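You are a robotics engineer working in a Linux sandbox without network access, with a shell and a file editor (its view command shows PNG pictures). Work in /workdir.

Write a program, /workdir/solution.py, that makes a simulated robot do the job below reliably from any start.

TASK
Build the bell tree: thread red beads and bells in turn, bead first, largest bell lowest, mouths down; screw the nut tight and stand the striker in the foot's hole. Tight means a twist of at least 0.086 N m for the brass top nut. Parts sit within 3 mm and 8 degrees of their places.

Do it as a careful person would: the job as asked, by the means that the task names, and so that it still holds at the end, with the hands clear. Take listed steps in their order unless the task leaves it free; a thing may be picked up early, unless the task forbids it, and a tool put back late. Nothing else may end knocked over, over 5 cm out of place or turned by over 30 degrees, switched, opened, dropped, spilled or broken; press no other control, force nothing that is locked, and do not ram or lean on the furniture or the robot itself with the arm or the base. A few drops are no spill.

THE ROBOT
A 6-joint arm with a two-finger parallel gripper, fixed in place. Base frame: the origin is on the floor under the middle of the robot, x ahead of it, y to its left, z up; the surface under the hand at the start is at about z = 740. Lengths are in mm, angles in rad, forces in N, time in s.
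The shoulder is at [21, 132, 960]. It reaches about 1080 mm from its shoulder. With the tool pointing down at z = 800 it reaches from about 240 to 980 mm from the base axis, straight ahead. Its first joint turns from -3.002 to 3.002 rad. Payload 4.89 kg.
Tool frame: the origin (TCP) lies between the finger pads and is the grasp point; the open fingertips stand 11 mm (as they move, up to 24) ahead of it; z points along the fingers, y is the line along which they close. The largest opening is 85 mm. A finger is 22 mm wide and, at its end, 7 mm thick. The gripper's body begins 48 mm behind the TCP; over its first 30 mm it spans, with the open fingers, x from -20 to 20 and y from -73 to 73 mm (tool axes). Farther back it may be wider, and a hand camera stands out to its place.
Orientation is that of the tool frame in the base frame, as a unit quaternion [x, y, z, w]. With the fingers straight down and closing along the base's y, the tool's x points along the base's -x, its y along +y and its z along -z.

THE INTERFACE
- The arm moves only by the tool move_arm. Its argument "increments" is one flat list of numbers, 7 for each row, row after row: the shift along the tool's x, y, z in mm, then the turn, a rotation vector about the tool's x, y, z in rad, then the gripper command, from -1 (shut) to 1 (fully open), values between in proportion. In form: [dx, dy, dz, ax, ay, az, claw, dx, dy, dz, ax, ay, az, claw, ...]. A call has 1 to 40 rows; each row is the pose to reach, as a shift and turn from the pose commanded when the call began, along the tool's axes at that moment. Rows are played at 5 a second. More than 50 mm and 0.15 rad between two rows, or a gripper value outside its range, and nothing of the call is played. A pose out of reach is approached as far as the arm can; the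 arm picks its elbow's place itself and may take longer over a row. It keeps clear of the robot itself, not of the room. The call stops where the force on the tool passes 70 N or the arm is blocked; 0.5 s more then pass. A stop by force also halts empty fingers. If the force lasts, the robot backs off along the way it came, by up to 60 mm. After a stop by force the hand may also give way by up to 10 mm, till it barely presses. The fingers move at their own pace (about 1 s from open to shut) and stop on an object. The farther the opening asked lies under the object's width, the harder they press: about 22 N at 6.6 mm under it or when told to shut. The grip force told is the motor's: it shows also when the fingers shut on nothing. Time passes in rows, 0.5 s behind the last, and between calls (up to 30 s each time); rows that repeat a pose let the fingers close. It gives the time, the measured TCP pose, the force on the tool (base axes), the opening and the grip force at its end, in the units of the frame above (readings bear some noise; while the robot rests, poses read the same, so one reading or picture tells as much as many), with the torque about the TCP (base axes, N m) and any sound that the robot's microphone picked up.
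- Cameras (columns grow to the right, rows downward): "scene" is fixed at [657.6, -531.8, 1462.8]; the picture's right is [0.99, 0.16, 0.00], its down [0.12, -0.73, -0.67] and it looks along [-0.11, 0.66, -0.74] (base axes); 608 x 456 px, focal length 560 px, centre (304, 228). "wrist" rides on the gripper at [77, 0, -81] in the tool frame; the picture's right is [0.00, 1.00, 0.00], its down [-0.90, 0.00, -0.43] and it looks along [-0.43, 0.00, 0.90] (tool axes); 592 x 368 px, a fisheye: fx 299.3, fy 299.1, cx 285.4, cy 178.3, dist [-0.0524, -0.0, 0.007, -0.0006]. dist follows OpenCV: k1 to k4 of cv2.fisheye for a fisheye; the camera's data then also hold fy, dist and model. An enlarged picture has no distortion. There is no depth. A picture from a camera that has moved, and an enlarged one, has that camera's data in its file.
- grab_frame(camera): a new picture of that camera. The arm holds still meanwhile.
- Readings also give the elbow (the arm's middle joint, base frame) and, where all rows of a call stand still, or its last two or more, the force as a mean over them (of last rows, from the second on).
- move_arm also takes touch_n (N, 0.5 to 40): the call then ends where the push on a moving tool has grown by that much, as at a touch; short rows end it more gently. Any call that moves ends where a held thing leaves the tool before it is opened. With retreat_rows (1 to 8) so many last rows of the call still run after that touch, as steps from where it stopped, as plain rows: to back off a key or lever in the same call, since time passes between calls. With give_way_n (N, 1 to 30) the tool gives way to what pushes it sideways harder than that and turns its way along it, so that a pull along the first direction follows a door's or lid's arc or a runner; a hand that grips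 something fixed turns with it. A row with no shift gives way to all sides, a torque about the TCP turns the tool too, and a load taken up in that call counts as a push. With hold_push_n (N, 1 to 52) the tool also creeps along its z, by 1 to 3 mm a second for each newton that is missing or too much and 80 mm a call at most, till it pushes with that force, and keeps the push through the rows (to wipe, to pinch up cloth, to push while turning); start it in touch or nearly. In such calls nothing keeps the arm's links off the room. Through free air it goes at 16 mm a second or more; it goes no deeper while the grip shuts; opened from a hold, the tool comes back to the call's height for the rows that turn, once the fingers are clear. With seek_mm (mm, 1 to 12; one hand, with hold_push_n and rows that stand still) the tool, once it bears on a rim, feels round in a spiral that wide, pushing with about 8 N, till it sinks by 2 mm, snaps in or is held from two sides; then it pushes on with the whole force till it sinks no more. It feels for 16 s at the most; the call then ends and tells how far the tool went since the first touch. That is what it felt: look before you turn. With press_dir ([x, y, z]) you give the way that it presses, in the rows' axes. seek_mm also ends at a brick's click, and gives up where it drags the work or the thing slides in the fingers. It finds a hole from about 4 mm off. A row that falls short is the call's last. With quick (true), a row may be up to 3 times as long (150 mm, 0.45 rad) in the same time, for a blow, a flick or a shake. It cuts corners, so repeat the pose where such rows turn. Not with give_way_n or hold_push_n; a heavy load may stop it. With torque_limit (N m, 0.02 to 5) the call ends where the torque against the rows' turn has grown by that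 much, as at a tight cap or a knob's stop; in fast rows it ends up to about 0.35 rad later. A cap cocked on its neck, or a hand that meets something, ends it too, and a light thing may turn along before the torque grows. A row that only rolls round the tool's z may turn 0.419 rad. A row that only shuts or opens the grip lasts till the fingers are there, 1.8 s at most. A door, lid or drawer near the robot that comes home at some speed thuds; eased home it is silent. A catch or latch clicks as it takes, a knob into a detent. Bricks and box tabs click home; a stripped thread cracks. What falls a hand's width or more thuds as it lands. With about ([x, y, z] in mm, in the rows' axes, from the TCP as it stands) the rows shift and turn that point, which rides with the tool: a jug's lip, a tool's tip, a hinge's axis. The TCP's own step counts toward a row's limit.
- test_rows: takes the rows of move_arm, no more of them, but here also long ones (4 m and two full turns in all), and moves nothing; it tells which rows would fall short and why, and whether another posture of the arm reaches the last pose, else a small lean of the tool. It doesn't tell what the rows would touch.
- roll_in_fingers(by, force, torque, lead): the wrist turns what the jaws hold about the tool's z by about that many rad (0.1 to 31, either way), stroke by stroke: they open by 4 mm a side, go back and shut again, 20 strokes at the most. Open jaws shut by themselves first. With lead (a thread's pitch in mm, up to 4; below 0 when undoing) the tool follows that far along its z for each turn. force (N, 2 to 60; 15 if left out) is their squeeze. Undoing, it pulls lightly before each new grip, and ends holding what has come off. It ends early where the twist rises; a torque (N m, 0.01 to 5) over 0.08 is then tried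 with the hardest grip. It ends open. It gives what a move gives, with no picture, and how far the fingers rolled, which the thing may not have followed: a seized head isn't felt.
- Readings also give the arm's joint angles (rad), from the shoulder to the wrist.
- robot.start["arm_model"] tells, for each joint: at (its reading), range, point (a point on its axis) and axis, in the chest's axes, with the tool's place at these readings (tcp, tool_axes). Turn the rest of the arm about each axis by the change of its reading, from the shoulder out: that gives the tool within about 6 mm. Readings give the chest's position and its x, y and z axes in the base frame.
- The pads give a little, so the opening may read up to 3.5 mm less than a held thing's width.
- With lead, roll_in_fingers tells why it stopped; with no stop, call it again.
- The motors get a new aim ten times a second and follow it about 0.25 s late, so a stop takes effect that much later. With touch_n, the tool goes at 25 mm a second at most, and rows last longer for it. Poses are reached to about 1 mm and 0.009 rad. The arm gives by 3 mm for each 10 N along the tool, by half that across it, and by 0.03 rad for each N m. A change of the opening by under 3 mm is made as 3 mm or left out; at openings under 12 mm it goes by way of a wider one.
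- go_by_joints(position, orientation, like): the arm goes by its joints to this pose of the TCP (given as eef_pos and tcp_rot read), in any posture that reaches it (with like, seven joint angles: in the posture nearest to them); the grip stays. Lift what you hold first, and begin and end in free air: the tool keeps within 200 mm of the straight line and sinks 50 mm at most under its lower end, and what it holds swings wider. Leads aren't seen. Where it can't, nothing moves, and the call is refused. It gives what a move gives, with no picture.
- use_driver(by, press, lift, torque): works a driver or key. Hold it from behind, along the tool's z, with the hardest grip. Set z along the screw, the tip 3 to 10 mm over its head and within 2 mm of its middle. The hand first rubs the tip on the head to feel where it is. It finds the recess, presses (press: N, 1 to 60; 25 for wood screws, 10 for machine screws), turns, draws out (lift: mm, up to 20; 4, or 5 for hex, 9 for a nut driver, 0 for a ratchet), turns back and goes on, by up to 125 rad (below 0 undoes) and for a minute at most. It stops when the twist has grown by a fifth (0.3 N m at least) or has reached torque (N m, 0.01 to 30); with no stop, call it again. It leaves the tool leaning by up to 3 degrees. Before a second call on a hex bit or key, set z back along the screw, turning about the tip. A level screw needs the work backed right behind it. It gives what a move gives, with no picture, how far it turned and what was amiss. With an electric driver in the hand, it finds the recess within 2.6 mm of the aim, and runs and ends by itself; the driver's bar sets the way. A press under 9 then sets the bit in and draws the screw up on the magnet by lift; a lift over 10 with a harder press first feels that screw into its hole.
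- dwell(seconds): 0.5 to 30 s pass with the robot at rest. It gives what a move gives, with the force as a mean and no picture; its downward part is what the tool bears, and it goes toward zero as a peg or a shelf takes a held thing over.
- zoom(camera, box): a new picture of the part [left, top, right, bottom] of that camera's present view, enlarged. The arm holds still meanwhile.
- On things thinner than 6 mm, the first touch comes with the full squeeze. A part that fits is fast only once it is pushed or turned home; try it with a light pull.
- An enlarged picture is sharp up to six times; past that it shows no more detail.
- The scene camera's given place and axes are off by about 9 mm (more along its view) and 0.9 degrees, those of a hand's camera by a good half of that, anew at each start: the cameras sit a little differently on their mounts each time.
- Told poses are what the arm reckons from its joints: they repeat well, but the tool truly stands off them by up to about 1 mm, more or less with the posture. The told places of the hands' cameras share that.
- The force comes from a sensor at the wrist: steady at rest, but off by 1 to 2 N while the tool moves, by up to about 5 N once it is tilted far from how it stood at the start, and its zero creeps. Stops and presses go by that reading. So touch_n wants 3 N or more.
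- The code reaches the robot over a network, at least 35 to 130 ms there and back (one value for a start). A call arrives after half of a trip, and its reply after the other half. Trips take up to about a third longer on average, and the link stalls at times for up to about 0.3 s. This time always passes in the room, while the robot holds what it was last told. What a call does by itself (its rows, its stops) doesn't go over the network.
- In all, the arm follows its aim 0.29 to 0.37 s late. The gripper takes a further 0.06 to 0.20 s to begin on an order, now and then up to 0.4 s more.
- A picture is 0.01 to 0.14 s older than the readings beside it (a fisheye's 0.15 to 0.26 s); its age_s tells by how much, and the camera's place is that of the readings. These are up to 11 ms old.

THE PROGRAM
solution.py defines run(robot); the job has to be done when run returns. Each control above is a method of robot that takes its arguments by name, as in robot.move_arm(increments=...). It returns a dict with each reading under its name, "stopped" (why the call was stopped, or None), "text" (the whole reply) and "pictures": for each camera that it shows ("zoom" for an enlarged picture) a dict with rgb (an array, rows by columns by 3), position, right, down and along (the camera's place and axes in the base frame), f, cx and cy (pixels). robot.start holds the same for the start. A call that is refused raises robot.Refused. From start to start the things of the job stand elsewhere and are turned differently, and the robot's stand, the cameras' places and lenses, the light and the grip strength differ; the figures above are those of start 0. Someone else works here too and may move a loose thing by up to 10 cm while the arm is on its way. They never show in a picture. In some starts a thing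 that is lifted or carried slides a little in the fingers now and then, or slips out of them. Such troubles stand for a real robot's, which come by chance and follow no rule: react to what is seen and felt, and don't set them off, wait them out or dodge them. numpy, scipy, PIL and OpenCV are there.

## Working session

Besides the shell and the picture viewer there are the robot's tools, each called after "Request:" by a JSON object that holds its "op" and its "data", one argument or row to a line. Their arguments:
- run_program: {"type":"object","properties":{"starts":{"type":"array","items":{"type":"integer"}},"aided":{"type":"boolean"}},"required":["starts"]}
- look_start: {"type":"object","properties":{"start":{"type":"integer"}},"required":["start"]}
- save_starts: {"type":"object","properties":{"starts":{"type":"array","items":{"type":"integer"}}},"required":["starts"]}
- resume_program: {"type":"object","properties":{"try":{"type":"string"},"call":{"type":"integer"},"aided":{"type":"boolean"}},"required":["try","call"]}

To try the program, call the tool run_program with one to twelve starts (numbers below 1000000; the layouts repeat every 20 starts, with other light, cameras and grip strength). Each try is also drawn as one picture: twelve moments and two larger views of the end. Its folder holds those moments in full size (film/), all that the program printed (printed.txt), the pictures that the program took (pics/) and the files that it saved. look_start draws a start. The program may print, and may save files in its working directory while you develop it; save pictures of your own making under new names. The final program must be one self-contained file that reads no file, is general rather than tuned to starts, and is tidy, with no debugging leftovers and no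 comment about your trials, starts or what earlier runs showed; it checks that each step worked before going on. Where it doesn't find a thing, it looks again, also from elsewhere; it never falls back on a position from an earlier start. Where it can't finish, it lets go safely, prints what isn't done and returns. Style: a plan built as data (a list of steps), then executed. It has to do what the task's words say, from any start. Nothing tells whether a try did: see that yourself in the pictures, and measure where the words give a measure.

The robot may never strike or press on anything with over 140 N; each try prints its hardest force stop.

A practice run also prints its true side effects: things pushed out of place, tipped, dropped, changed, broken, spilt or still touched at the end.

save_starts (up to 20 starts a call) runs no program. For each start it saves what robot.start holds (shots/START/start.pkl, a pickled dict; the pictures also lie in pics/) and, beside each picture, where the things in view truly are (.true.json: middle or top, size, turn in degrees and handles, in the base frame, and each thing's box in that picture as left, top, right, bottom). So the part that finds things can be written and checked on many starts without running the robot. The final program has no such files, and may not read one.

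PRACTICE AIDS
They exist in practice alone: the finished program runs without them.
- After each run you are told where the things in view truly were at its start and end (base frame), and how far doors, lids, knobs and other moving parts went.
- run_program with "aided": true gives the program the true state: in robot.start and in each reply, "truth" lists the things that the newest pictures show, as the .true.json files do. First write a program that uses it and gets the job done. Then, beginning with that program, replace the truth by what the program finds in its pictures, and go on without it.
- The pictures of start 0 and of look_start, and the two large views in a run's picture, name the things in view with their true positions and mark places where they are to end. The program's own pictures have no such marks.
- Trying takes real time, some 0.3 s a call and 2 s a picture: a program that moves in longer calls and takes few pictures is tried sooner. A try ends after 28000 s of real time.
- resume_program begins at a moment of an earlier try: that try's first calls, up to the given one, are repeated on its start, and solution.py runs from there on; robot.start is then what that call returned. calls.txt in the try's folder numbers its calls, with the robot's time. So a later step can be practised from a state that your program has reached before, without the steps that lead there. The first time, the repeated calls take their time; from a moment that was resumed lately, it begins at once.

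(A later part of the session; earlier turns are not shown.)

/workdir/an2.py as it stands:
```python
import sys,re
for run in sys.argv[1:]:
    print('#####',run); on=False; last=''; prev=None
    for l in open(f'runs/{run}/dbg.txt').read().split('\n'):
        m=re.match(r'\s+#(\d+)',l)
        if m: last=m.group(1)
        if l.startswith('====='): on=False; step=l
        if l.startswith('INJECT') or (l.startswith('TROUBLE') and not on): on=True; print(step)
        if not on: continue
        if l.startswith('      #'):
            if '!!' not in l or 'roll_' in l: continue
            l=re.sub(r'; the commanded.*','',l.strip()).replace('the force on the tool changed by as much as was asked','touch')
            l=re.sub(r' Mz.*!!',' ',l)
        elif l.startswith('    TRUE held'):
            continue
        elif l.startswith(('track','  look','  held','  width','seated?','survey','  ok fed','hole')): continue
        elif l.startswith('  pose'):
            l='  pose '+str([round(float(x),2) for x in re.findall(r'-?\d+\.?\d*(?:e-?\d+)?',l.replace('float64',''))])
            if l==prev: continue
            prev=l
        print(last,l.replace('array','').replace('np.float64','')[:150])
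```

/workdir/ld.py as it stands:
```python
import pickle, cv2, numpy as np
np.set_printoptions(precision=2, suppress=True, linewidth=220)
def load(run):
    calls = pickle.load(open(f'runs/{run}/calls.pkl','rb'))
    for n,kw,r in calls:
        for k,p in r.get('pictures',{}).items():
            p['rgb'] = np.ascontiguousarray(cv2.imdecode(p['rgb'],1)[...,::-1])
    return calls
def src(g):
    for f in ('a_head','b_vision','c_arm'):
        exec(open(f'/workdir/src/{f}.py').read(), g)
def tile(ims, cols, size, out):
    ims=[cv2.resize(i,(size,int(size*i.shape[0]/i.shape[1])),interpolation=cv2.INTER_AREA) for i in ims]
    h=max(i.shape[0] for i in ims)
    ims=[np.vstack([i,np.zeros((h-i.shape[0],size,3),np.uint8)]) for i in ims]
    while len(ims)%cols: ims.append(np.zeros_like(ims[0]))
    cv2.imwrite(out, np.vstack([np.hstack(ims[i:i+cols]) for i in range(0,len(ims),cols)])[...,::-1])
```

Request:
{"op": "run_program", "data": {
  "starts": [40,41,42,43,44,45,46,47,48,49,50,51],
  "aided": true
}}

```text
start 40: the program ran to its end; ended at 724 s after 447 calls; force stops 0; side effects: none; picture: runs/022_start40/film.png
truly, at the start (base frame, mm): bell tree stand middle [744.0, 72.0, 838.0], turned -94.0 degrees; red spacer bead middle [698.0, -75.0, 768.0], turned -90.0 degrees; largest chime bell middle [708.0, 300.0, 768.0], turned -90.0 degrees; red spacer bead middle [698.0, -140.0, 768.0], turned -90.0 degrees; large chime bell middle [796.0, 210.0, 768.0], turned -90.0 degrees; red spacer bead middle [698.0, -205.0, 768.0], turned -90.0 degrees; broad chime bell middle [620.0, 210.0, 768.0], turned -90.0 degrees; red spacer bead middle [633.0, -75.0, 768.0], turned -90.0 degrees; narrow chime bell middle [796.0, 300.0, 768.0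], turned -90.0 degrees; red spacer bead middle [633.0, -140.0, 768.0], turned -90.0 degrees; little chime bell middle [620.0, 300.0, 768.0], turned -90.0 degrees; red spacer bead middle [633.0, -205.0, 768.0], turned -90.0 degrees; smallest chime bell middle [708.0, 210.0, 768.0], turned -90.0 degrees; wooden striker middle [766.0, -185.0, 791.0], turned -90.0 degrees; brass top nut middle [766.0, -95.0, 767.0], turned -90.0 degrees; bead board middle [698.0, -140.0, 752.0], turned -90.0 degrees
truly, at the end (base frame, mm): bell tree stand middle [744.0, 72.0, 838.0], turned -94.0 degrees; largest chime bell middle [744.0, 72.0, 783.0], turned -96.0 degrees; large chime bell middle [744.0, 71.0, 810.0], turned -96.0 degrees; broad chime bell middle [744.0, 72.0, 837.0], turned -95.0 degrees; narrow chime bell middle [744.0, 71.0, 864.0], turned -94.0 degrees; little chime bell middle [744.0, 72.0, 891.0], turned -94.0 degrees; smallest chime bell middle [744.0, 72.0, 917.0], turned -94.0 degrees; wooden striker middle [741.0, 22.0, 794.0], turned -10.0 degrees; brass top nut middle [744.0, 72.0, 936.0], turned -136.0 degrees; bell board middle [708.0, 255.0, 749.0], turned -90.0 degrees; bead board middle [698.0, -140.0, 752.0], turned -90.0 degrees
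The bell tree is built.

start 41: the program ran to its end; ended at 767 s after 459 calls; force stops 0; side effects: none; picture: runs/022_start41/film.png
truly, at the start (base frame, mm): bell tree stand middle [571.0, 8.0, 838.0], turned -97.0 degrees; red spacer bead middle [598.0, -125.0, 768.0], turned -90.0 degrees; largest chime bell middle [589.0, 260.0, 768.0], turned -81.0 degrees; red spacer bead middle [598.0, -190.0, 768.0], turned -90.0 degrees; large chime bell middle [690.0, 184.0, 768.0], turned -81.0 degrees; red spacer bead middle [598.0, -255.0, 768.0], turned -90.0 degrees; broad chime bell middle [516.0, 157.0, 768.0], turned -81.0 degrees; red spacer bead middle [533.0, -125.0, 768.0], turned -90.0 degrees; narrow chime bell middle [676.0, 273.0, 768.0], turned -81.0 degrees; red spacer bead middle [533.0, -190.0, 768.0], turned -90.0 degrees; little chime bell middle [502.0, 246.0, 768.0], turned -81.0 degrees; red spacer bead middle [533.0, -255.0, 768.0], turned -90.0 degrees; smallest chime bell middle [603.0, 171.0, 768.0], turned -81.0 degrees; wooden striker middle [666.0, -235.0, 791.0], turned -90.0 degrees; brass top nut middle [666.0, -145.0, 767.0], turned -90.0 degrees; bell board middle [596.0, 215.0, 749.0], turned -81.0 degrees
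truly, at the end (base frame, mm): bell tree stand middle [571.0, 8.0, 838.0], turned -97.0 degrees; largest chime bell middle [571.0, 8.0, 783.0], turned -78.0 degrees; large chime bell middle [571.0, 8.0, 810.0], turned -79.0 degrees; broad chime bell middle [571.0, 8.0, 837.0], turned -80.0 degrees; narrow chime bell middle [572.0, 9.0, 864.0], turned -83.0 degrees; little chime bell middle [572.0, 8.0, 890.0], turned -84.0 degrees; smallest chime bell middle [571.0, 8.0, 917.0], turned -85.0 degrees; wooden striker middle [565.0, -41.0, 794.0], turned -11.0 degrees; brass top nut middle [571.0, 8.0, 936.0], turned -144.0 degrees; bead board middle [598.0, -190.0, 752.0], turned -90.0 degrees; bell board middle [596.0, 215.0, 749.0], turned -81.0 degrees
The bell tree is built.

start 42: the program ran to its end; ended at 707 s after 447 calls; force stops 0; side effects: none; picture: runs/022_start42/film.png
truly, at the start (base frame, mm): bell tree stand middle [734.0, -42.0, 838.0], turned -97.0 degrees; red spacer bead middle [748.0, -175.0, 768.0], turned -90.0 degrees; largest chime bell middle [761.0, 196.0, 768.0], turned -94.0 degrees; red spacer bead middle [748.0, -240.0, 768.0], turned -90.0 degrees; large chime bell middle [843.0, 100.0, 768.0], turned -94.0 degrees; red spacer bead middle [748.0, -305.0, 768.0], turned -90.0 degrees; broad chime bell middle [667.0, 112.0, 768.0], turned -94.0 degrees; red spacer bead middle [683.0, -175.0, 768.0], turned -90.0 degrees; narrow chime bell middle [849.0, 190.0, 768.0], turned -94.0 degrees; red spacer bead middle [683.0, -240.0, 768.0], turned -90.0 degrees; little chime bell middle [673.0, 202.0, 768.0], turned -94.0 degrees; red spacer bead middle [683.0, -305.0, 768.0], turned -90.0 degrees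; smallest chime bell middle [755.0, 106.0, 768.0], turned -94.0 degrees; wooden striker middle [816.0, -285.0, 791.0], turned -90.0 degrees; brass top nut middle [816.0, -195.0, 767.0], turned -90.0 degrees; bell board middle [758.0, 151.0, 749.0], turned -94.0 degrees
truly, at the end (base frame, mm): bell tree stand middle [734.0, -42.0, 838.0], turned -97.0 degrees; largest chime bell middle [734.0, -42.0, 783.0], turned -96.0 degrees; large chime bell middle [734.0, -42.0, 810.0], turned -97.0 degrees; broad chime bell middle [734.0, -42.0, 837.0], turned -97.0 degrees; narrow chime bell middle [734.0, -42.0, 864.0], turned -97.0 degrees; little chime bell middle [734.0, -42.0, 891.0], turned -97.0 degrees; smallest chime bell middle [734.0, -43.0, 917.0], turned -98.0 degrees; wooden striker middle [729.0, -91.0, 794.0], turned -4.0 degrees; brass top nut middle [734.0, -42.0, 936.0], turned -121.0 degrees; bell board middle [758.0, 151.0, 749.0], turned -94.0 degrees; bead board middle [748.0, -240.0, 752.0], turned -90.0 degrees
The bell tree is built.

start 43: the program ran to its end; ended at 730 s after 447 calls; force stops 0; side effects: none; picture: runs/022_start43/film.png
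truly, at the start (base frame, mm): bell tree stand middle [676.0, -2.0, 838.0], turned -90.0 degrees; red spacer bead middle [698.0, -125.0, 768.0], turned -90.0 degrees; largest chime bell middle [735.0, 246.0, 768.0], turned -95.0 degrees; red spacer bead middle [698.0, -190.0, 768.0], turned -90.0 degrees; large chime bell middle [815.0, 148.0, 768.0], turned -95.0 degrees; red spacer bead middle [698.0, -255.0, 768.0], turned -90.0 degrees; broad chime bell middle [639.0, 164.0, 768.0], turned -95.0 degrees; red spacer bead middle [633.0, -125.0, 768.0], turned -90.0 degrees; narrow chime bell middle [823.0, 237.0, 768.0], turned -95.0 degrees; red spacer bead middle [633.0, -190.0, 768.0], turned -90.0 degrees; little chime bell middle [648.0, 254.0, 768.0], turned -95.0 degrees; red spacer bead middle [633.0, -255.0, 768.0], turned -90.0 degrees; smallest chime bell middle [727.0, 156.0, 768.0], turned -95.0 degrees; wooden striker middle [766.0, -235.0, 791.0], turned -90.0 degrees; brass top nut middle [766.0, -145.0, 767.0], turned -90.0 degrees
truly, at the end (base frame, mm): bell tree stand middle [676.0, -2.0, 838.0], turned -90.0 degrees; largest chime bell middle [676.0, -2.0, 783.0], turned -102.0 degrees; large chime bell middle [676.0, -2.0, 810.0], turned -103.0 degrees; broad chime bell middle [676.0, -2.0, 837.0], turned -102.0 degrees; narrow chime bell middle [676.0, -2.0, 864.0], turned -102.0 degrees; little chime bell middle [676.0, -2.0, 891.0], turned -100.0 degrees; smallest chime bell middle [676.0, -2.0, 917.0], turned -101.0 degrees; wooden striker middle [676.0, -52.0, 794.0], turned 2.0 degrees; brass top nut middle [676.0, -2.0, 936.0], turned -122.0 degrees; bead board middle [698.0, -191.0, 752.0], turned -90.0 degrees; bell board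 middle [731.0, 201.0, 749.0], turned -95.0 degrees
The bell tree is built.

start 44: the program ran to its end; ended at 751 s after 485 calls; force stops 0; side effects: none; picture: runs/022_start44/film.png
truly, at the start (base frame, mm): bell tree stand middle [635.0, 113.0, 838.0], turned -84.0 degrees; red spacer bead middle [603.0, -33.0, 768.0], turned -95.0 degrees; largest chime bell middle [593.0, 349.0, 768.0], turned -94.0 degrees; red spacer bead middle [597.0, -97.0, 768.0], turned -95.0 degrees; large chime bell middle [675.0, 254.0, 768.0], turned -94.0 degrees; red spacer bead middle [592.0, -162.0, 768.0], turned -95.0 degrees; broad chime bell middle [500.0, 265.0, 768.0], turned -94.0 degrees; red spacer bead middle [538.0, -27.0, 768.0], turned -95.0 degrees; narrow chime bell middle [681.0, 344.0, 768.0], turned -94.0 degrees; red spacer bead middle [532.0, -92.0, 768.0], turned -95.0 degrees; little chime bell middle [505.0, 354.0, 768.0], turned -94.0 degrees; red spacer bead middle [527.0, -157.0, 768.0], turned -95.0 degrees; smallest chime bell middle [588.0, 259.0, 768.0], turned -94.0 degrees; wooden striker middle [661.0, -148.0, 791.0], turned -95.0 degrees; brass top nut middle [669.0, -58.0, 767.0], turned -95.0 degrees; bead board middle [597.0, -97.0, 752.0], turned -95.0 degrees
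truly, at the end (base frame, mm): bell tree stand middle [635.0, 113.0, 838.0], turned -84.0 degrees; largest chime bell middle [635.0, 113.0, 783.0], turned -95.0 degrees; large chime bell middle [635.0, 113.0, 810.0], turned -86.0 degrees; broad chime bell middle [635.0, 113.0, 837.0], turned -87.0 degrees; narrow chime bell middle [635.0, 112.0, 864.0], turned -91.0 degrees; little chime bell middle [635.0, 113.0, 891.0], turned -95.0 degrees; smallest chime bell middle [635.0, 113.0, 917.0], turned -95.0 degrees; wooden striker middle [640.0, 65.0, 794.0], turned -9.0 degrees; brass top nut middle [635.0, 113.0, 936.0], turned -137.0 degrees; bead board middle [597.0, -97.0, 752.0], turned -95.0 degrees; bell board middle [590.0, 304.0, 749.0], turned -94.0 degrees
While trying to thread the largest bell: the largest bell slipped out of the fingers.
The bell tree is built.

start 45: the program ran to its end; ended at 787 s after 479 calls; force stops 0; side effects: none; picture: runs/022_start45/film.png
truly, at the start (base frame, mm): bell tree stand middle [420.0, 654.0, 838.0], turned -36.0 degrees; red spacer bead middle [511.0, 547.0, 768.0], turned -45.0 degrees; largest chime bell middle [244.0, 814.0, 768.0], turned -43.0 degrees; red spacer bead middle [557.0, 501.0, 768.0], turned -45.0 degrees; large chime bell middle [370.0, 817.0, 768.0], turned -43.0 degrees; red spacer bead middle [603.0, 455.0, 768.0], turned -45.0 degrees; broad chime bell middle [250.0, 689.0, 768.0], turned -43.0 degrees; red spacer bead middle [465.0, 501.0, 768.0], turned -45.0 degrees; narrow chime bell middle [304.0, 879.0, 768.0], turned -43.0 degrees; red spacer bead middle [511.0, 455.0, 768.0], turned -45.0 degrees; little chime bell middle [184.0, 750.0, 768.0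], turned -43.0 degrees; red spacer bead middle [557.0, 409.0, 768.0], turned -45.0 degrees; smallest chime bell middle [310.0, 753.0, 768.0], turned -43.0 degrees; wooden striker middle [637.0, 517.0, 791.0], turned -45.0 degrees; brass top nut middle [573.0, 581.0, 767.0], turned -45.0 degrees
truly, at the end (base frame, mm): bell tree stand middle [420.0, 653.0, 838.0], turned -36.0 degrees; largest chime bell middle [420.0, 653.0, 783.0], turned -38.0 degrees; large chime bell middle [419.0, 653.0, 810.0], turned -42.0 degrees; broad chime bell middle [420.0, 653.0, 837.0], turned -41.0 degrees; narrow chime bell middle [419.0, 654.0, 864.0], turned -43.0 degrees; little chime bell middle [419.0, 654.0, 891.0], turned -44.0 degrees; smallest chime bell middle [419.0, 654.0, 917.0], turned -45.0 degrees; wooden striker middle [460.0, 624.0, 794.0], turned 40.0 degrees; brass top nut middle [420.0, 653.0, 936.0], turned -141.0 degrees; bead board middle [557.0, 501.0, 752.0], turned -45.0 degrees; bell board middle [277.0, 784.0, 749.0], turned -43.0 degrees
While trying to thread the narrow bell: the narrow bell slipped out of the fingers.
The bell tree is built.

start 46: the program ran to its end; ended at 382 s after 277 calls; force stops 0; side effects: none; picture: runs/022_start46/film.png
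truly, at the start (base frame, mm): bell tree stand middle [704.0, 58.0, 838.0], turned -85.0 degrees; red spacer bead middle [691.0, -79.0, 768.0], turned -89.0 degrees; largest chime bell middle [720.0, 300.0, 768.0], turned -85.0 degrees; red spacer bead middle [692.0, -144.0, 768.0], turned -89.0 degrees; large chime bell middle [815.0, 217.0, 768.0], turned -85.0 degrees; red spacer bead middle [693.0, -209.0, 768.0], turned -89.0 degrees; broad chime bell middle [640.0, 202.0, 768.0], turned -85.0 degrees; red spacer bead middle [626.0, -80.0, 768.0], turned -89.0 degrees; narrow chime bell middle [807.0, 307.0, 768.0], turned -85.0 degrees; red spacer bead middle [627.0, -145.0, 768.0], turned -89.0 degrees; little chime bell middle [632.0, 292.0, 768.0], turned -85.0 degrees; red spacer bead middle [628.0, -210.0, 768.0], turned -89.0 degrees; smallest chime bell middle [727.0, 210.0, 768.0], turned -85.0 degrees; wooden striker middle [761.0, -188.0, 791.0], turned -89.0 degrees; brass top nut middle [759.0, -98.0, 767.0], turned -89.0 degrees; bead board middle [692.0, -144.0, 752.0], turned -89.0 degrees
truly, at the end (base frame, mm): bell tree stand middle [704.0, 58.0, 838.0], turned -85.0 degrees; red spacer bead middle [705.0, 58.0, 776.0], turned -109.0 degrees; largest chime bell middle [710.0, 248.0, 768.0], turned 125.0 degrees; red spacer bead middle [692.0, -144.0, 768.0], turned -89.0 degrees; large chime bell middle [815.0, 217.0, 768.0], turned -85.0 degrees; red spacer bead middle [693.0, -209.0, 768.0], turned -89.0 degrees; broad chime bell middle [640.0, 203.0, 768.0], turned -85.0 degrees; red spacer bead middle [626.0, -80.0, 768.0], turned -89.0 degrees; narrow chime bell middle [807.0, 307.0, 768.0], turned -85.0 degrees; red spacer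 bead middle [627.0, -145.0, 768.0], turned -89.0 degrees; little chime bell middle [632.0, 292.0, 768.0], turned -85.0 degrees; red spacer bead middle [628.0, -210.0, 768.0], turned -89.0 degrees; smallest chime bell middle [728.0, 209.0, 768.0], turned -85.0 degrees; wooden striker middle [761.0, -188.0, 791.0], turned -89.0 degrees; brass top nut middle [759.0, -98.0, 767.0], turned -89.0 degrees; yellow baby t-shirt middle [486.0, -607.0, 772.0], its own corners (two of the hem, then the upper outer ends) [[451.0, -551.0, 742.0], [465.0, -591.0, 742.0], [437.0, -686.0, 744.0], [579.0, -570.0, 741.0]], the middle of its top edge [532.0, -686.0, 749.0], 25% lying open
While trying to thread the largest bell: the largest bell slipped out of the fingers.
While trying to thread the largest bell: no largest bell is found.
Not done: thread the largest bell; thread the bead; thread the large bell; thread the bead; thread the broad bell; thread the bead; thread the narrow bell; thread the bead; thread the little bell; thread the bead; thread the smallest bell; screw the nut tight; stand the striker in the foot's hole.

start 47: the program ran to its end; ended at 719 s after 448 calls; force stops 0; side effects: none; picture: runs/022_start47/film.png
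truly, at the start (base frame, mm): bell tree stand middle [615.0, -38.0, 838.0], turned -79.0 degrees; red spacer bead middle [607.0, -182.0, 768.0], turned -95.0 degrees; largest chime bell middle [600.0, 202.0, 768.0], turned -93.0 degrees; red spacer bead middle [601.0, -247.0, 768.0], turned -95.0 degrees; large chime bell middle [684.0, 107.0, 768.0], turned -93.0 degrees; red spacer bead middle [595.0, -312.0, 768.0], turned -95.0 degrees; broad chime bell middle [508.0, 116.0, 768.0], turned -93.0 degrees; red spacer bead middle [542.0, -176.0, 768.0], turned -95.0 degrees; narrow chime bell middle [688.0, 197.0, 768.0], turned -93.0 degrees; red spacer bead middle [536.0, -241.0, 768.0], turned -95.0 degrees; little chime bell middle [513.0, 206.0, 768.0], turned -93.0 degrees; red spacer bead middle [530.0, -306.0, 768.0], turned -95.0 degrees; smallest chime bell middle [596.0, 112.0, 768.0], turned -93.0 degrees; wooden striker middle [664.0, -298.0, 791.0], turned -95.0 degrees; brass top nut middle [673.0, -209.0, 767.0], turned -95.0 degrees; bead board middle [601.0, -247.0, 752.0], turned -95.0 degrees
truly, at the end (base frame, mm): bell tree stand middle [615.0, -38.0, 838.0], turned -79.0 degrees; largest chime bell middle [614.0, -38.0, 783.0], turned -93.0 degrees; large chime bell middle [614.0, -39.0, 810.0], turned -94.0 degrees; broad chime bell middle [615.0, -38.0, 837.0], turned -94.0 degrees; narrow chime bell middle [614.0, -38.0, 864.0], turned -95.0 degrees; little chime bell middle [614.0, -39.0, 891.0], turned -96.0 degrees; smallest chime bell middle [614.0, -39.0, 917.0], turned -96.0 degrees; wooden striker middle [624.0, -88.0, 794.0], turned 8.0 degrees; brass top nut middle [615.0, -38.0, 936.0], turned -130.0 degrees; bell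 board middle [598.0, 157.0, 749.0], turned -93.0 degrees; bead board middle [601.0, -247.0, 752.0], turned -95.0 degrees
The bell tree is built.

start 48: the program ran to its end; ended at 737 s after 454 calls; force stops 0; side effects: none; picture: runs/022_start48/film.png
truly, at the start (base frame, mm): bell tree stand middle [596.0, 9.0, 838.0], turned -92.0 degrees; red spacer bead middle [598.0, -125.0, 768.0], turned -90.0 degrees; largest chime bell middle [590.0, 260.0, 768.0], turned -84.0 degrees; red spacer bead middle [598.0, -190.0, 768.0], turned -90.0 degrees; large chime bell middle [687.0, 180.0, 768.0], turned -84.0 degrees; red spacer bead middle [598.0, -255.0, 768.0], turned -90.0 degrees; broad chime bell middle [512.0, 160.0, 768.0], turned -84.0 degrees; red spacer bead middle [533.0, -125.0, 768.0], turned -90.0 degrees; narrow chime bell middle [677.0, 269.0, 768.0], turned -84.0 degrees; red spacer bead middle [533.0, -190.0, 768.0], turned -90.0 degrees; little chime bell middle [502.0, 250.0, 768.0], turned -84.0 degrees; red spacer bead middle [533.0, -255.0, 768.0], turned -90.0 degrees; smallest chime bell middle [600.0, 170.0, 768.0], turned -84.0 degrees; wooden striker middle [666.0, -235.0, 791.0], turned -90.0 degrees; brass top nut middle [666.0, -145.0, 767.0], turned -90.0 degrees; bead board middle [598.0, -190.0, 752.0], turned -90.0 degrees
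truly, at the end (base frame, mm): bell tree stand middle [596.0, 9.0, 838.0], turned -92.0 degrees; largest chime bell middle [596.0, 8.0, 783.0], turned -82.0 degrees; large chime bell middle [596.0, 9.0, 810.0], turned -80.0 degrees; broad chime bell middle [596.0, 9.0, 837.0], turned -81.0 degrees; narrow chime bell middle [596.0, 8.0, 864.0], turned -82.0 degrees; little chime bell middle [596.0, 9.0, 891.0], turned -85.0 degrees; smallest chime bell middle [596.0, 8.0, 917.0], turned -84.0 degrees; wooden striker middle [594.0, -41.0, 794.0], turned -26.0 degrees; brass top nut middle [596.0, 9.0, 936.0], turned -132.0 degrees; bead board middle [598.0, -190.0, 752.0], turned -90.0 degrees; bell board middle [595.0, 215.0, 749.0], turned -84.0 degrees
The bell tree is built.

start 49: the program ran to its end; ended at 704 s after 457 calls; force stops 0; side effects: none; picture: runs/022_start49/film.png
truly, at the start (base frame, mm): bell tree stand middle [763.0, 4.0, 838.0], turned -83.0 degrees; red spacer bead middle [739.0, -137.0, 768.0], turned -86.0 degrees; largest chime bell middle [740.0, 246.0, 768.0], turned -91.0 degrees; red spacer bead middle [743.0, -202.0, 768.0], turned -86.0 degrees; large chime bell middle [827.0, 155.0, 768.0], turned -91.0 degrees; red spacer bead middle [748.0, -267.0, 768.0], turned -86.0 degrees; broad chime bell middle [651.0, 158.0, 768.0], turned -91.0 degrees; red spacer bead middle [674.0, -141.0, 768.0], turned -86.0 degrees; narrow chime bell middle [828.0, 245.0, 768.0], turned -91.0 degrees; red spacer bead middle [679.0, -206.0, 768.0], turned -86.0 degrees; little chime bell middle [652.0, 248.0, 768.0], turned -91.0 degrees; red spacer bead middle [683.0, -271.0, 768.0], turned -86.0 degrees;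 smallest chime bell middle [739.0, 156.0, 768.0], turned -91.0 degrees; wooden striker middle [814.0, -242.0, 791.0], turned -86.0 degrees; brass top nut middle [808.0, -152.0, 767.0], turned -86.0 degrees; bead board middle [743.0, -202.0, 752.0], turned -86.0 degrees
truly, at the end (base frame, mm): bell tree stand middle [763.0, 4.0, 838.0], turned -83.0 degrees; largest chime bell middle [763.0, 4.0, 783.0], turned -93.0 degrees; large chime bell middle [763.0, 4.0, 810.0], turned -94.0 degrees; broad chime bell middle [763.0, 4.0, 837.0], turned -94.0 degrees; narrow chime bell middle [763.0, 5.0, 864.0], turned -95.0 degrees; little chime bell middle [762.0, 4.0, 891.0], turned -84.0 degrees; smallest chime bell middle [762.0, 5.0, 917.0], turned -95.0 degrees; wooden striker middle [769.0, -45.0, 794.0], turned 12.0 degrees; brass top nut middle [763.0, 4.0, 936.0], turned -116.0 degrees; bell board middle [739.0, 201.0, 749.0], turned -91.0 degrees; bead board middle [743.0, -202.0, 752.0], turned -86.0 degrees
The bell tree is built.

start 50: the program ran to its end; ended at 768 s after 460 calls; force stops 0; side effects: none; picture: runs/022_start50/film.png
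truly, at the start (base frame, mm): bell tree stand middle [633.0, -38.0, 838.0], turned -89.0 degrees; red spacer bead middle [609.0, -179.0, 768.0], turned -96.0 degrees; largest chime bell middle [616.0, 197.0, 768.0], turned -89.0 degrees; red spacer bead middle [602.0, -243.0, 768.0], turned -96.0 degrees; large chime bell middle [705.0, 108.0, 768.0], turned -89.0 degrees; red spacer bead middle [596.0, -308.0, 768.0], turned -96.0 degrees; broad chime bell middle [529.0, 106.0, 768.0], turned -89.0 degrees; red spacer bead middle [544.0, -172.0, 768.0], turned -96.0 degrees; narrow chime bell middle [704.0, 198.0, 768.0], turned -89.0 degrees; red spacer bead middle [538.0, -237.0, 768.0], turned -96.0 degrees; little chime bell middle [528.0, 196.0, 768.0], turned -89.0 degrees; red spacer bead middle [531.0, -302.0, 768.0], turned -96.0 degrees; smallest chime bell middle [617.0, 107.0, 768.0], turned -89.0 degrees; wooden striker middle [666.0, -295.0, 791.0], turned -96.0 degrees; brass top nut middle [674.0, -205.0, 767.0], turned -96.0 degrees; bell board middle [616.0, 152.0, 749.0], turned -89.0 degrees
truly, at the end (base frame, mm): bell tree stand middle [633.0, -38.0, 838.0], turned -89.0 degrees; largest chime bell middle [633.0, -37.0, 783.0], turned -88.0 degrees; large chime bell middle [633.0, -38.0, 810.0], turned -89.0 degrees; broad chime bell middle [633.0, -38.0, 837.0], turned -91.0 degrees; narrow chime bell middle [633.0, -38.0, 864.0], turned -90.0 degrees; little chime bell middle [633.0, -38.0, 891.0], turned -89.0 degrees; smallest chime bell middle [633.0, -37.0, 917.0], turned -92.0 degrees; wooden striker middle [634.0, -86.0, 794.0], turned -15.0 degrees; brass top nut middle [633.0, -38.0, 936.0], turned -138.0 degrees; bell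 board middle [616.0, 152.0, 749.0], turned -89.0 degrees; bead board middle [602.0, -243.0, 752.0], turned -96.0 degrees
The bell tree is built.

start 51: the program ran to its end; ended at 751 s after 457 calls; force stops 0; side effects: none; picture: runs/022_start51/film.png
truly, at the start (base frame, mm): bell tree stand middle [574.0, 13.0, 838.0], turned -79.0 degrees; red spacer bead middle [595.0, -139.0, 768.0], turned -90.0 degrees; largest chime bell middle [624.0, 253.0, 768.0], turned -87.0 degrees; red spacer bead middle [595.0, -204.0, 768.0], turned -90.0 degrees; large chime bell middle [717.0, 168.0, 768.0], turned -87.0 degrees; red spacer bead middle [596.0, -269.0, 768.0], turned -90.0 degrees; broad chime bell middle [542.0, 158.0, 768.0], turned -87.0 degrees; red spacer bead middle [530.0, -139.0, 768.0], turned -90.0 degrees; narrow chime bell middle [712.0, 258.0, 768.0], turned -87.0 degrees; red spacer bead middle [530.0, -204.0, 768.0], turned -90.0 degrees; little chime bell middle [536.0, 248.0, 768.0], turned -87.0 degrees; red spacer bead middle [531.0, -269.0, 768.0], turned -90.0 degrees; smallest chime bell middle [629.0, 163.0, 768.0], turned -87.0 degrees; wooden striker middle [664.0, -248.0, 791.0], turned -90.0 degrees; brass top nut middle [663.0, -158.0, 767.0], turned -90.0 degrees; bell board middle [627.0, 208.0, 749.0], turned -87.0 degrees
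truly, at the end (base frame, mm): bell tree stand middle [574.0, 13.0, 838.0], turned -79.0 degrees; largest chime bell middle [574.0, 13.0, 783.0], turned -87.0 degrees; large chime bell middle [574.0, 14.0, 810.0], turned -87.0 degrees; broad chime bell middle [574.0, 13.0, 837.0], turned -83.0 degrees; narrow chime bell middle [574.0, 13.0, 864.0], turned -88.0 degrees; little chime bell middle [574.0, 13.0, 891.0], turned -89.0 degrees; smallest chime bell middle [574.0, 13.0, 917.0], turned -90.0 degrees; wooden striker middle [583.0, -36.0, 794.0], turned 8.0 degrees; brass top nut middle [574.0, 13.0, 936.0], turned -125.0 degrees; bell board middle [627.0, 208.0, 749.0], turned -87.0 degrees; bead board middle [595.0, -204.0, 752.0], turned -90.0 degrees
The bell tree is built.
```

```bash
cd /workdir && python3 an2.py 022_start46 | head -90; python3 an.py 022_start4{0,1,2,3,4,5,7,8,9} 022_start5{0,1} | grep -v "pose\|calib\|striker (" | cut -c1-190 | head -120
```

```text
##### 022_start46
===== thread the largest bell
93 TROUBLE the largest bell slipped out of the fingers
103   pose [0.0, 0.0, 6.0]
107 not there largest bell 115
122 examined largest bell 4 (([724.33, 132.18, 767.18]), ([-0.13, -0.47, -0.88]), (751.7302382848663), 0.22526143790991127)
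122   pose [-1.91, -0.2, 2.77]
126   pose [-1.91, -0.2, 2.72]
132 setting upright 2.44
132   pose [-1.8, 0.9, 6.0]
132 set down [720.57 308.5  794.41] [719.17 299.33 757.98] 0.9
138 #138 move_ 178.3 [720.9, 308.2, 792.3] F [0.3, -0.6, 0.1]  stopped in row 18: touch
139     TRUE new largest chime bell [710. 248. 768.] tilt 180
139   pose [0.0, 0.0, 6.0]
144 not there largest bell 115
159 examined largest bell 4 (([709.  , 247.63, 768.96]), ([ 0.01, -0.  , -1.  ]), (758.9051082643323), 0.1781672954778377)
159   pose [-0.3, 0.9, 5.13]
165   pose [1.0, 0.9, 4.85]
172 not there largest bell 50
177   pose [-0.3, 0.9, 5.41]
182   pose [1.1, 0.9, 1.49]
189 not there largest bell 50
194   pose [2.1, 0.9, 5.6]
199   pose [0.0, 0.9, 5.6]
206 not there largest bell 50
275 examined largest bell 0 None
275 TROUBLE no largest bell is found
277 
##### 022_start40
===== find and measure the stand
#38 move_ 51.6 [744.8, 75.5, 960.7] F [0.3, 0.2, 1.3] Mz 0.01 w 0.0 22.9 {'touch_n': 3.0} !! stopped in row 26: touch
===== thread the bead
===== thread the largest bell
   #97 SLID largest chime bell [ 1.14  0.38 22.2 ] -> [ 1.5   0.81 25.2 ] tilt 0
===== thread the bead
===== thread the large bell
===== thread the bead
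===== thread the broad bell
===== thread the bead
===== thread the narrow bell
===== thread the bead
===== thread the little bell
===== thread the bead
===== thread the smallest bell
===== screw the nut tight
#405 move_ 505.5 [746.0, 71.6, 959.8] F [1.2, -0.3, 0.5] Mz 0.01 w 18.8 31.7 {'touch_n': 4} !! stopped in row 13: touch
===== stand the striker in the foot's hole
#440 move_ 715.2 [741.1, 14.3, 846.3] F [0.7, 0.6, 1.4] Mz 0.0 w 17.6 31.8 {'touch_n': 6} !! stopped in row 11: touch
##### 022_start41
===== find and measure the stand
#38 move_ 54.5 [571.7, 11.9, 960.6] F [0.3, -0.1, 0.9] Mz 0.03 w 0.0 25.7 {'touch_n': 3.0} !! stopped in row 24: touch
===== thread the bead
===== thread the largest bell
===== thread the bead
===== thread the large bell
examined large bell 4 (array([690.7 , 184.3 , 767.36]), array([-0.01, -0.  ,  1.  ]), np.float64(757.125463322033), 0.08972442007793525)
===== thread the bead
===== thread the broad bell
===== thread the bead
===== thread the narrow bell
===== thread the bead
===== thread the little bell
===== thread the bead
===== thread the smallest bell
===== screw the nut tight
#417 move_ 544.0 [572.5, 8.3, 959.5] F [1.3, -0.7, 0.4] Mz 0.04 w 18.9 32.2 {'touch_n': 4} !! stopped in row 13: touch
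===== stand the striker in the foot's hole
#451 move_ 754.7 [563.8, -49.6, 865.6] F [-0.2, -0.5, 0.6] Mz 0.05 w 18.0 32.2 {'touch_n': 5} !! stopped in row 11: touch
#452 move_ 758.1 [563.7, -49.0, 845.8] F [0.2, 0.2, 1.6] Mz 0.02 w 18.0 32.2 {'touch_n': 6} !! stopped in row 14: touch
##### 022_start42
===== find and measure the stand
#38 move_ 51.3 [733.5, -39.5, 961.0] F [-0.3, 0.2, 0.6] Mz 0.01 w 0.0 23.9 {'touch_n': 3.0} !! stopped in row 26: touch
===== thread the bead
===== thread the largest bell
===== thread the bead
===== thread the large bell
===== thread the bead
===== thread the broad bell
===== thread the bead
===== thread the narrow bell
===== thread the bead
===== thread the little bell
===== thread the bead
===== thread the smallest bell
===== screw the nut tight
#405 move_ 492.1 [733.5, -42.3, 960.1] F [2.3, 0.1, 0.0] Mz 0.01 w 18.8 32.1 {'touch_n': 4} !! stopped in row 12: touch
===== stand the striker in the foot's hole
#439 move_ 695.2 [726.9, -101.0, 865.3] F [-1.1, -0.4, 0.0] Mz -0.05 w 18.0 32.1 {'touch_n': 5} !! stopped in row 11: touch
#440 move_ 698.2 [726.3, -100.8, 847.5] F [0.3, -0.5, 1.2] Mz 0.0 w 18.0 31.7 {'touch_n': 6} !! stopped in row 12: touch
##### 022_start43
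===== find and measure the stand
#38 move_ 54.1 [677.2, 0.6, 960.5] F [0.1, -0.2, 0.1] Mz 0.0 w 0.0 28.6 {'touch_n': 3.0} !! stopped in row 33: touch
===== thread the bead
===== thread the largest bell
===== thread the bead
#124 move_ 156.3 [677.1, -2.3, 951.6] F [1.1, -0.5, -0.7] Mz 0.01 w 17.9 38.8 {'touch_n': 7} !! stopped in row 10: touch
  TOUCH at 11.5
===== thread the large bell
===== thread the bead
===== thread the broad bell
===== thread the bead
===== thread the narrow bell
===== thread the bead
===== thread the little bell
===== thread the bead
===== thread the smallest bell
===== screw the nut tight
#405 move_ 506.4 [678.0, -1.7, 959.9] F [3.9, 0.9, -0.1] Mz 0.01 w 18.9 38.4 {'touch_n': 4} !! stopped in row 11: touch
===== stand the striker in the foot's hole
#440 move_ 720.0 [676.3, -58.8, 845.8] F [0.2, 0.8, 0.4] Mz 0.04 w 17.9 38.9 {'touch_n': 6} !! stopped in row 11: touch
##### 022_start44
===== find and measure the stand
#38 move_ 50.3 [633.2, 115.8, 960.7] F [-0.3, 0.1, 0.7] Mz -0.01 w 0.0 27.6 {'touch_n': 3.0} !! stopped in row 25: touch
===== thread the bead
===== thread the largest bell
   #81 TRUE new largest chime bell [610. 321. 768.] tilt 0
   #82 TRUE new largest chime bell [626. 296. 768.] tilt 0
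not there largest bell 50
grip doubtful 54.7 0.9
TROUBLE the largest bell slipped out of the fingers
   #103 TRUE new largest chime bell [625. 308. 768.] tilt 0
seated? largest bell None
===== thread the bead
   #153 SLID red spacer bead [-1.14 -0.79 26.  ] -> [-1.28 -0.39 23.9 ] tilt 1
#159 move_ 183.6 [632.2, 112.2, 959.3] F [0.8, 0.5, 0.1] Mz -0.02 w 17.1 42.6 {'touch_n': 7} !! stopped in row 7: touch
  TOUCH at 3.7
#160 move_ 184.8 [632.7, 112.3, 959.1] F [1.0, 0.2, 0.4] Mz -0.02 w 17.1 42.5 {'touch_n': 7} !! stopped in row 3: touch
  TOUCH at 3.9
#161 move_ 194.8 [633.8, 112.9, 895.2] F [0.2, 0.1, 0.0] Mz -0.01 w 17.1 42.9 {'hold_push_n': 5, 'seek_mm': 4} !! the tool went since the first touch: [1.2, 0.7, -63.7]
===== thread the large bell
===== thread the bead
===== thread the broad bell
===== thread the bead
===== thread the narrow bell
#302 move_ 366.5 [633.2, 113.0, 937.0] F [1.6, 0.1, -1.1] Mz -0.02 w 40.7 41.8 {'touch_n': 7} !! stopped in row 16: touch
  TOUCH at 26.66
===== thread the bead
===== thread the little bell
===== thread the bead
===== thread the smallest bell
===== screw the nut tight
#443 move_ 535.1 [634.5, 112.9, 959.1] F [0.0, 0.1, 0.4] Mz 0.0 w 18.2 42.8 {'touch_n': 4} !! stopped in row 14: touch
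===== stand the striker in the foot's hole
#478 move_ 742.3 [641.3, 54.6, 847.2] F [-0.7, 0.5, 0.3] Mz -0.01 w 17.1 42.8 {'touch_n': 6} !! stopped in row 10: touch
##### 022_start45
===== find and measure the stand
#38 move_ 53.3 [415.5, 655.5, 960.7] F [0.5, 0.1, 1.2] Mz 0.02 w 0.0 21.1 {'touch_n': 3.0} !! stopped in row 23: touch
===== thread the bead
```

```bash
cd /workdir && grep -n "" runs/022_start46/dbg.txt | sed -n '/#88 /,/#173 /p' | cut -c1-200 | sed 's/^[0-9]*://' | grep -v "survey" | head -150
```

```text
      #88 move_ 110.6 [719.2, 299.2, 780.1] F [0.4, 0.1, 0.0] Mz 0.0 w 56.4 30.6  
    TRUE held largest chime bell [-0.83 -0.31 22.1 ] tilt 0
  width 56.4
      #89 move_ 111.7 [719.1, 299.4, 800.0] F [0.1, 0.1, -1.3] Mz -0.01 w 56.4 29.9  
    TRUE held largest chime bell [-0.91 -0.52 21.99] tilt 0
      #90 move_ 112.9 [719.2, 299.3, 876.8] F [0.0, 0.1, -1.0] Mz 0.0 w 56.4 29.5  
    TRUE held largest chime bell [-0.77 -0.36 21.8 ] tilt 0
      #91 move_ 114.4 [725.8, 185.3, 984.7] F [0.5, 0.1, -1.4] Mz 0.01 w 56.4 30.3  
    TRUE held largest chime bell [-0.25  0.68 22.7 ] tilt 0
      #92 move_ 116.2 [732.7, 59.9, 984.9] F [0.2, 0.2, -0.2] Mz 0.0 w 5.6 1.4  !! heard: thud stopped in row 4: the held thing left the tool; the commanded pose is now the measured one
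    TRUE new largest chime bell [725. 132. 766.] tilt 152
grip doubtful 5.6 1.4
      #93 dwell 117.3 [732.7, 59.9, 985.0] F [0.3, 0.2, -0.1] Mz 0.0 w 0.0 24.7 {'seconds': 0.5} 
TROUBLE the largest bell slipped out of the fingers
      #94 grab_frame
      #95 grab_frame
      #96 move_ 118.8 [732.7, 59.9, 985.1] F [0.2, 0.2, -0.1] Mz 0.0 w 16.0 0.0  
      #97 move_ 119.7 [732.7, 59.9, 985.1] F [-0.1, 0.3, 0.0] Mz -0.01 w 16.0 0.1  
      #98 move_ 121.3 [732.4, 60.0, 1024.7] F [0.0, 0.1, -0.6] Mz 0.0 w 85.2 0.1  
      #99 dwell 122.4 [732.4, 59.9, 1024.7] F [-0.1, 0.1, -0.5] Mz 0.0 w 85.2 0.1 {'seconds': 0.5} 
      #100 zoom
      #101 move_ 124.1 [643.7, 53.0, 985.2] F [0.6, -0.4, -0.1] Mz 0.0 w 85.2 0.0  
      #102 dwell 125.2 [643.6, 53.2, 985.2] F [0.8, -0.3, 0.2] Mz -0.01 w 85.2 0.0 {'seconds': 0.5} 
      #103 zoom
track [ 0.04 -0.1   0.  ] 917
seated? largest bell None
  pose (np.float64(0.0), np.float64(0.0), np.float64(6.0))
      #104 move_ 127.2 [684.1, 188.9, 984.1] F [0.0, -0.1, 0.0] Mz 0.01 w 82.5 0.0  
      #105 move_ 128.7 [718.1, 299.3, 894.5] F [-0.2, -0.4, -0.3] Mz 0.0 w 82.5 0.1  
      #106 dwell 129.8 [718.1, 299.8, 894.5] F [0.1, -0.3, 0.0] Mz 0.0 w 82.5 0.0 {'seconds': 0.5} 
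      #107 zoom
not there largest bell 115
      #108 move_ 131.7 [718.4, 298.7, 1024.7] F [0.5, 0.1, -0.7] Mz -0.01 w 85.2 0.1  
      #109 dwell 132.7 [718.6, 298.7, 1024.6] F [0.5, 0.2, -0.4] Mz 0.0 w 85.2 0.1 {'seconds': 0.5} 
      #110 zoom
      #111 move_ 134.7 [779.4, 142.5, 984.4] F [0.0, 0.2, -0.2] Mz 0.01 w 85.2 0.0  
      #112 dwell 135.8 [779.4, 142.5, 984.5] F [0.1, 0.5, -0.1] Mz 0.0 w 85.2 0.0 {'seconds': 0.5} 
      #113 zoom
      #114 move_ 137.5 [718.6, 268.3, 985.0] F [0.5, -0.4, -0.3] Mz 0.01 w 85.2 0.1  
      #115 dwell 138.5 [718.8, 268.2, 984.9] F [0.4, -0.2, -0.4] Mz 0.01 w 85.2 0.0 {'seconds': 0.5} 
      #116 zoom
      #117 move_ 140.2 [659.3, 132.8, 985.1] F [0.7, 0.0, -0.4] Mz 0.02 w 85.2 0.1  
      #118 dwell 141.2 [659.2, 132.9, 985.1] F [0.2, 0.5, -0.1] Mz 0.01 w 85.2 0.1 {'seconds': 0.5} 
      #119 zoom
      #120 move_ 142.9 [740.2, 9.2, 985.0] F [0.4, 0.3, -0.2] Mz 0.0 w 85.2 0.0  
      #121 dwell 143.9 [740.3, 9.2, 985.0] F [-0.1, 0.5, -0.4] Mz 0.0 w 85.2 0.0 {'seconds': 0.5} 
      #122 zoom
examined largest bell 4 (array([724.33, 132.18, 767.18]), array([-0.13, -0.47, -0.88]), np.float64(751.7302382848663), 0.22526143790991127)
  pose (np.float64(-1.914995816671131), np.float64(-0.19999999999999996), np.float64(2.7700935511600946))
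      #123 move_ 150.8 [725.1, 134.7, 985.4] F [0.4, -0.2, 0.0] Mz 0.0 w 82.5 0.1  
      #124 move_ 152.2 [725.4, 134.7, 902.6] F [0.0, -0.1, 0.4] Mz 0.02 w 82.5 0.1  
      #125 dwell 153.2 [725.5, 134.7, 902.7] F [0.0, 0.2, 0.3] Mz 0.02 w 82.5 0.1 {'seconds': 0.5} 
      #126 zoom
  look largest bell [726.03 136.66 775.94] 0.44
  pose (np.float64(-1.914995816671131), np.float64(-0.19999999999999996), np.float64(2.718410209703322))
      #127 move_ 154.7 [725.8, 134.4, 837.2] F [0.4, -0.5, 0.5] Mz 0.02 w 76.3 0.0  
      #128 dwell 155.8 [725.7, 134.6, 837.3] F [0.2, -0.4, 0.3] Mz 0.02 w 76.3 0.0 {'seconds': 0.5} 
      #129 zoom
  look largest bell [725.92 136.26 775.94] 0.3
      #130 move_ 158.6 [725.3, 134.4, 787.2] F [0.0, -0.1, 0.2] Mz 0.0 w 76.3 0.0 {'touch_n': 5} 
      #131 move_ 160.6 [725.3, 134.3, 787.4] F [0.0, -0.1, 0.2] Mz -0.01 w 57.6 31.2  
    TRUE held largest chime bell [-6.48  0.29 30.53] tilt 152
  width 57.6
      #132 move_ 161.7 [725.2, 134.2, 806.9] F [0.2, 0.0, -1.2] Mz 0.0 w 57.6 30.4  
    TRUE held largest chime bell [-6.71 -0.6  30.99] tilt 152
setting upright 2.44
  pose (np.float64(-1.8), np.float64(0.9), np.float64(6.0))
set down [720.57 308.5  794.41] [719.17 299.33 757.98] 0.9
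      #133 move_ 163.5 [725.0, 134.2, 985.6] F [0.2, -0.2, -0.6] Mz 0.01 w 56.8 29.8  
    TRUE held largest chime bell [-7.21 -1.11 27.52] tilt 153
      #134 move_ 164.6 [724.0, 190.4, 985.0] F [0.6, 0.0, -1.0] Mz 0.0 w 56.8 29.6  
    TRUE held largest chime bell [-6.7  -0.9  27.98] tilt 142
      #135 move_ 166.2 [720.5, 308.9, 946.4] F [0.1, -0.1, -0.9] Mz 0.0 w 56.8 30.1  
    TRUE held largest chime bell [-7.26 -1.44 27.37] tilt 142
      #136 move_ 168.5 [720.8, 308.2, 947.1] F [-0.2, -0.5, -1.8] Mz 0.03 w 56.8 29.7  
    TRUE held largest chime bell [-6.82 -1.01 28.31] tilt 90
      #137 move_ 174.1 [720.7, 308.4, 829.9] F [0.0, -0.6, -1.4] Mz 0.02 w 56.8 29.7 {'touch_n': 10} 
    TRUE held largest chime bell [-6.47 -1.03 27.56] tilt 90
      #138 move_ 178.3 [720.9, 308.2, 792.3] F [0.3, -0.6, 0.1] Mz 0.01 w 56.8 29.5 {'touch_n': 4} !! stopped in row 18: the force on the tool changed by as much as was asked; the commanded pose n
    TRUE held largest chime bell [-7.44 -1.15 27.83] tilt 90
      #139 move_ 180.0 [720.9, 308.2, 792.3] F [0.2, -0.5, -0.5] Mz 0.0 w 73.6 0.2  
    TRUE new largest chime bell [710. 248. 768.] tilt 180
  pose (np.float64(0.0), np.float64(0.0), np.float64(6.0))
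      #140 move_ 181.7 [720.8, 308.4, 946.6] F [0.3, -0.3, -1.1] Mz -0.01 w 73.6 0.1  
      #141 move_ 184.2 [720.1, 308.7, 947.6] F [0.3, 0.2, 0.4] Mz 0.02 w 73.6 0.0  
      #142 move_ 188.1 [719.1, 298.7, 895.3] F [0.2, 0.1, 0.4] Mz 0.03 w 82.5 0.0  
      #143 dwell 189.2 [718.9, 298.9, 895.3] F [0.3, 0.0, 0.0] Mz 0.02 w 82.5 0.0 {'seconds': 0.5} 
      #144 zoom
not there largest bell 115
      #145 move_ 191.0 [719.2, 299.1, 1025.0] F [0.5, 0.0, -0.4] Mz -0.01 w 85.2 0.0  
      #146 dwell 192.1 [719.3, 299.1, 1024.9] F [0.3, 0.3, -0.7] Mz 0.0 w 85.2 0.1 {'seconds': 0.5} 
      #147 zoom
      #148 move_ 193.6 [761.3, 250.5, 984.8] F [0.0, 0.1, -0.5] Mz 0.0 w 85.2 0.1  
      #149 dwell 194.6 [761.2, 250.6, 984.7] F [0.2, 0.1, 0.1] Mz 0.0 w 85.2 0.2 {'seconds': 0.5} 
      #150 zoom
      #151 move_ 196.5 [701.5, 376.5, 984.3] F [0.7, -0.1, -0.2] Mz -0.01 w 85.2 0.1  
      #152 dwell 197.5 [701.6, 376.2, 984.4] F [0.5, -0.4, -0.1] Mz 0.0 w 85.2 0.0 {'seconds': 0.5} 
      #153 zoom
      #154 move_ 199.2 [641.3, 241.0, 984.8] F [0.0, -0.1, -0.2] Mz 0.0 w 85.2 0.1  
      #155 dwell 200.3 [641.4, 241.3, 984.9] F [0.2, 0.3, -0.3] Mz 0.0 w 85.2 0.1 {'seconds': 0.5} 
      #156 zoom
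      #157 move_ 202.0 [722.1, 116.6, 985.4] F [0.2, 0.2, -0.4] Mz 0.0 w 85.2 0.1  
      #158 dwell 203.1 [721.9, 116.9, 985.8] F [0.2, 0.4, -0.3] Mz 0.0 w 85.2 0.0 {'seconds': 0.5} 
      #159 zoom
examined largest bell 4 (array([709.  , 247.63, 768.96]), array([ 0.01, -0.  , -1.  ]), np.float64(758.9051082643323), 0.1781672954778377)
  pose (np.float64(-0.30000000000000004), np.float64(0.9), np.float64(5.127092351539346))
      #160 move_ 207.2 [709.5, 189.6, 984.8] F [0.3, -0.1, 0.0] Mz 0.01 w 82.5 0.0  
      #161 move_ 208.4 [699.6, 250.2, 946.8] F [0.6, 0.0, -0.2] Mz 0.0 w 82.5 0.0  
      #162 move_ 210.8 [700.2, 249.9, 948.1] F [-1.0, -1.0, -0.7] Mz 0.17 w 82.5 0.2  
      #163 move_ 213.5 [700.0, 249.9, 901.0] F [-0.6, -0.8, -0.5] Mz 0.14 w 82.5 0.0 {'touch_n': 10} 
      #164 dwell 214.6 [700.0, 249.9, 901.0] F [-0.7, -0.8, -0.4] Mz 0.15 w 82.5 0.0 {'seconds': 0.5} 
      #165 zoom
  look largest bell [708.92 247.57 778.04] 0.35
  pose (np.float64(1.0), np.float64(0.9), np.float64(4.8451055910149705))
      #166 move_ 217.4 [700.1, 249.8, 947.1] F [-0.9, -0.7, -1.8] Mz 0.12 w 82.5 0.1  
      #167 move_ 219.8 [700.0, 249.4, 947.5] F [-0.2, 0.2, -0.2] Mz 0.02 w 82.5 0.1  
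      #168 move_ 222.7 [704.5, 239.4, 947.8] F [-0.1, 0.3, -0.3] Mz 0.0 w 82.5 0.1  
      #169 move_ 225.1 [705.0, 239.1, 947.7] F [-0.8, -0.5, 0.7] Mz -0.07 w 82.5 0.0  
      #170 move_ 230.4 [704.9, 239.3, 835.6] F [-0.4, -0.7, 0.9] Mz 0.0 w 82.5 0.1 {'touch_n': 10} 
      #171 dwell 231.5 [704.9, 239.3, 835.6] F [-0.8, -0.7, 1.0] Mz -0.05 w 82.5 0.0 {'seconds': 0.5} 
      #172 zoom
not there largest bell 50
      #173 move_ 233.0 [704.9, 239.8, 946.8] F [-0.8, -0.8, -0.3] Mz -0.06 w 82.5 0.0  
```

```bash
cd /workdir && cat > t4.py <<'EOF'
import sys
from ld import *
calls=load(sys.argv[1]); a,b=int(sys.argv[2]),int(sys.argv[3])
ims=[]
for i in range(a,b+1):
    for k,p in calls[i][2].get('pictures',{}).items():
        if calls[i][0] in('zoom','grab_frame'):
            im=p['rgb'].copy(); cv2.putText(im,str(i),(10,50),0,1.6,(255,0,255),3); ims.append(im)
tile(ims,int(sys.argv[4]) if len(sys.argv)>4 else 5,300,'m.png')
EOF
python3 t4.py 022_start46 92 206 6
```

```text
(no output)
```

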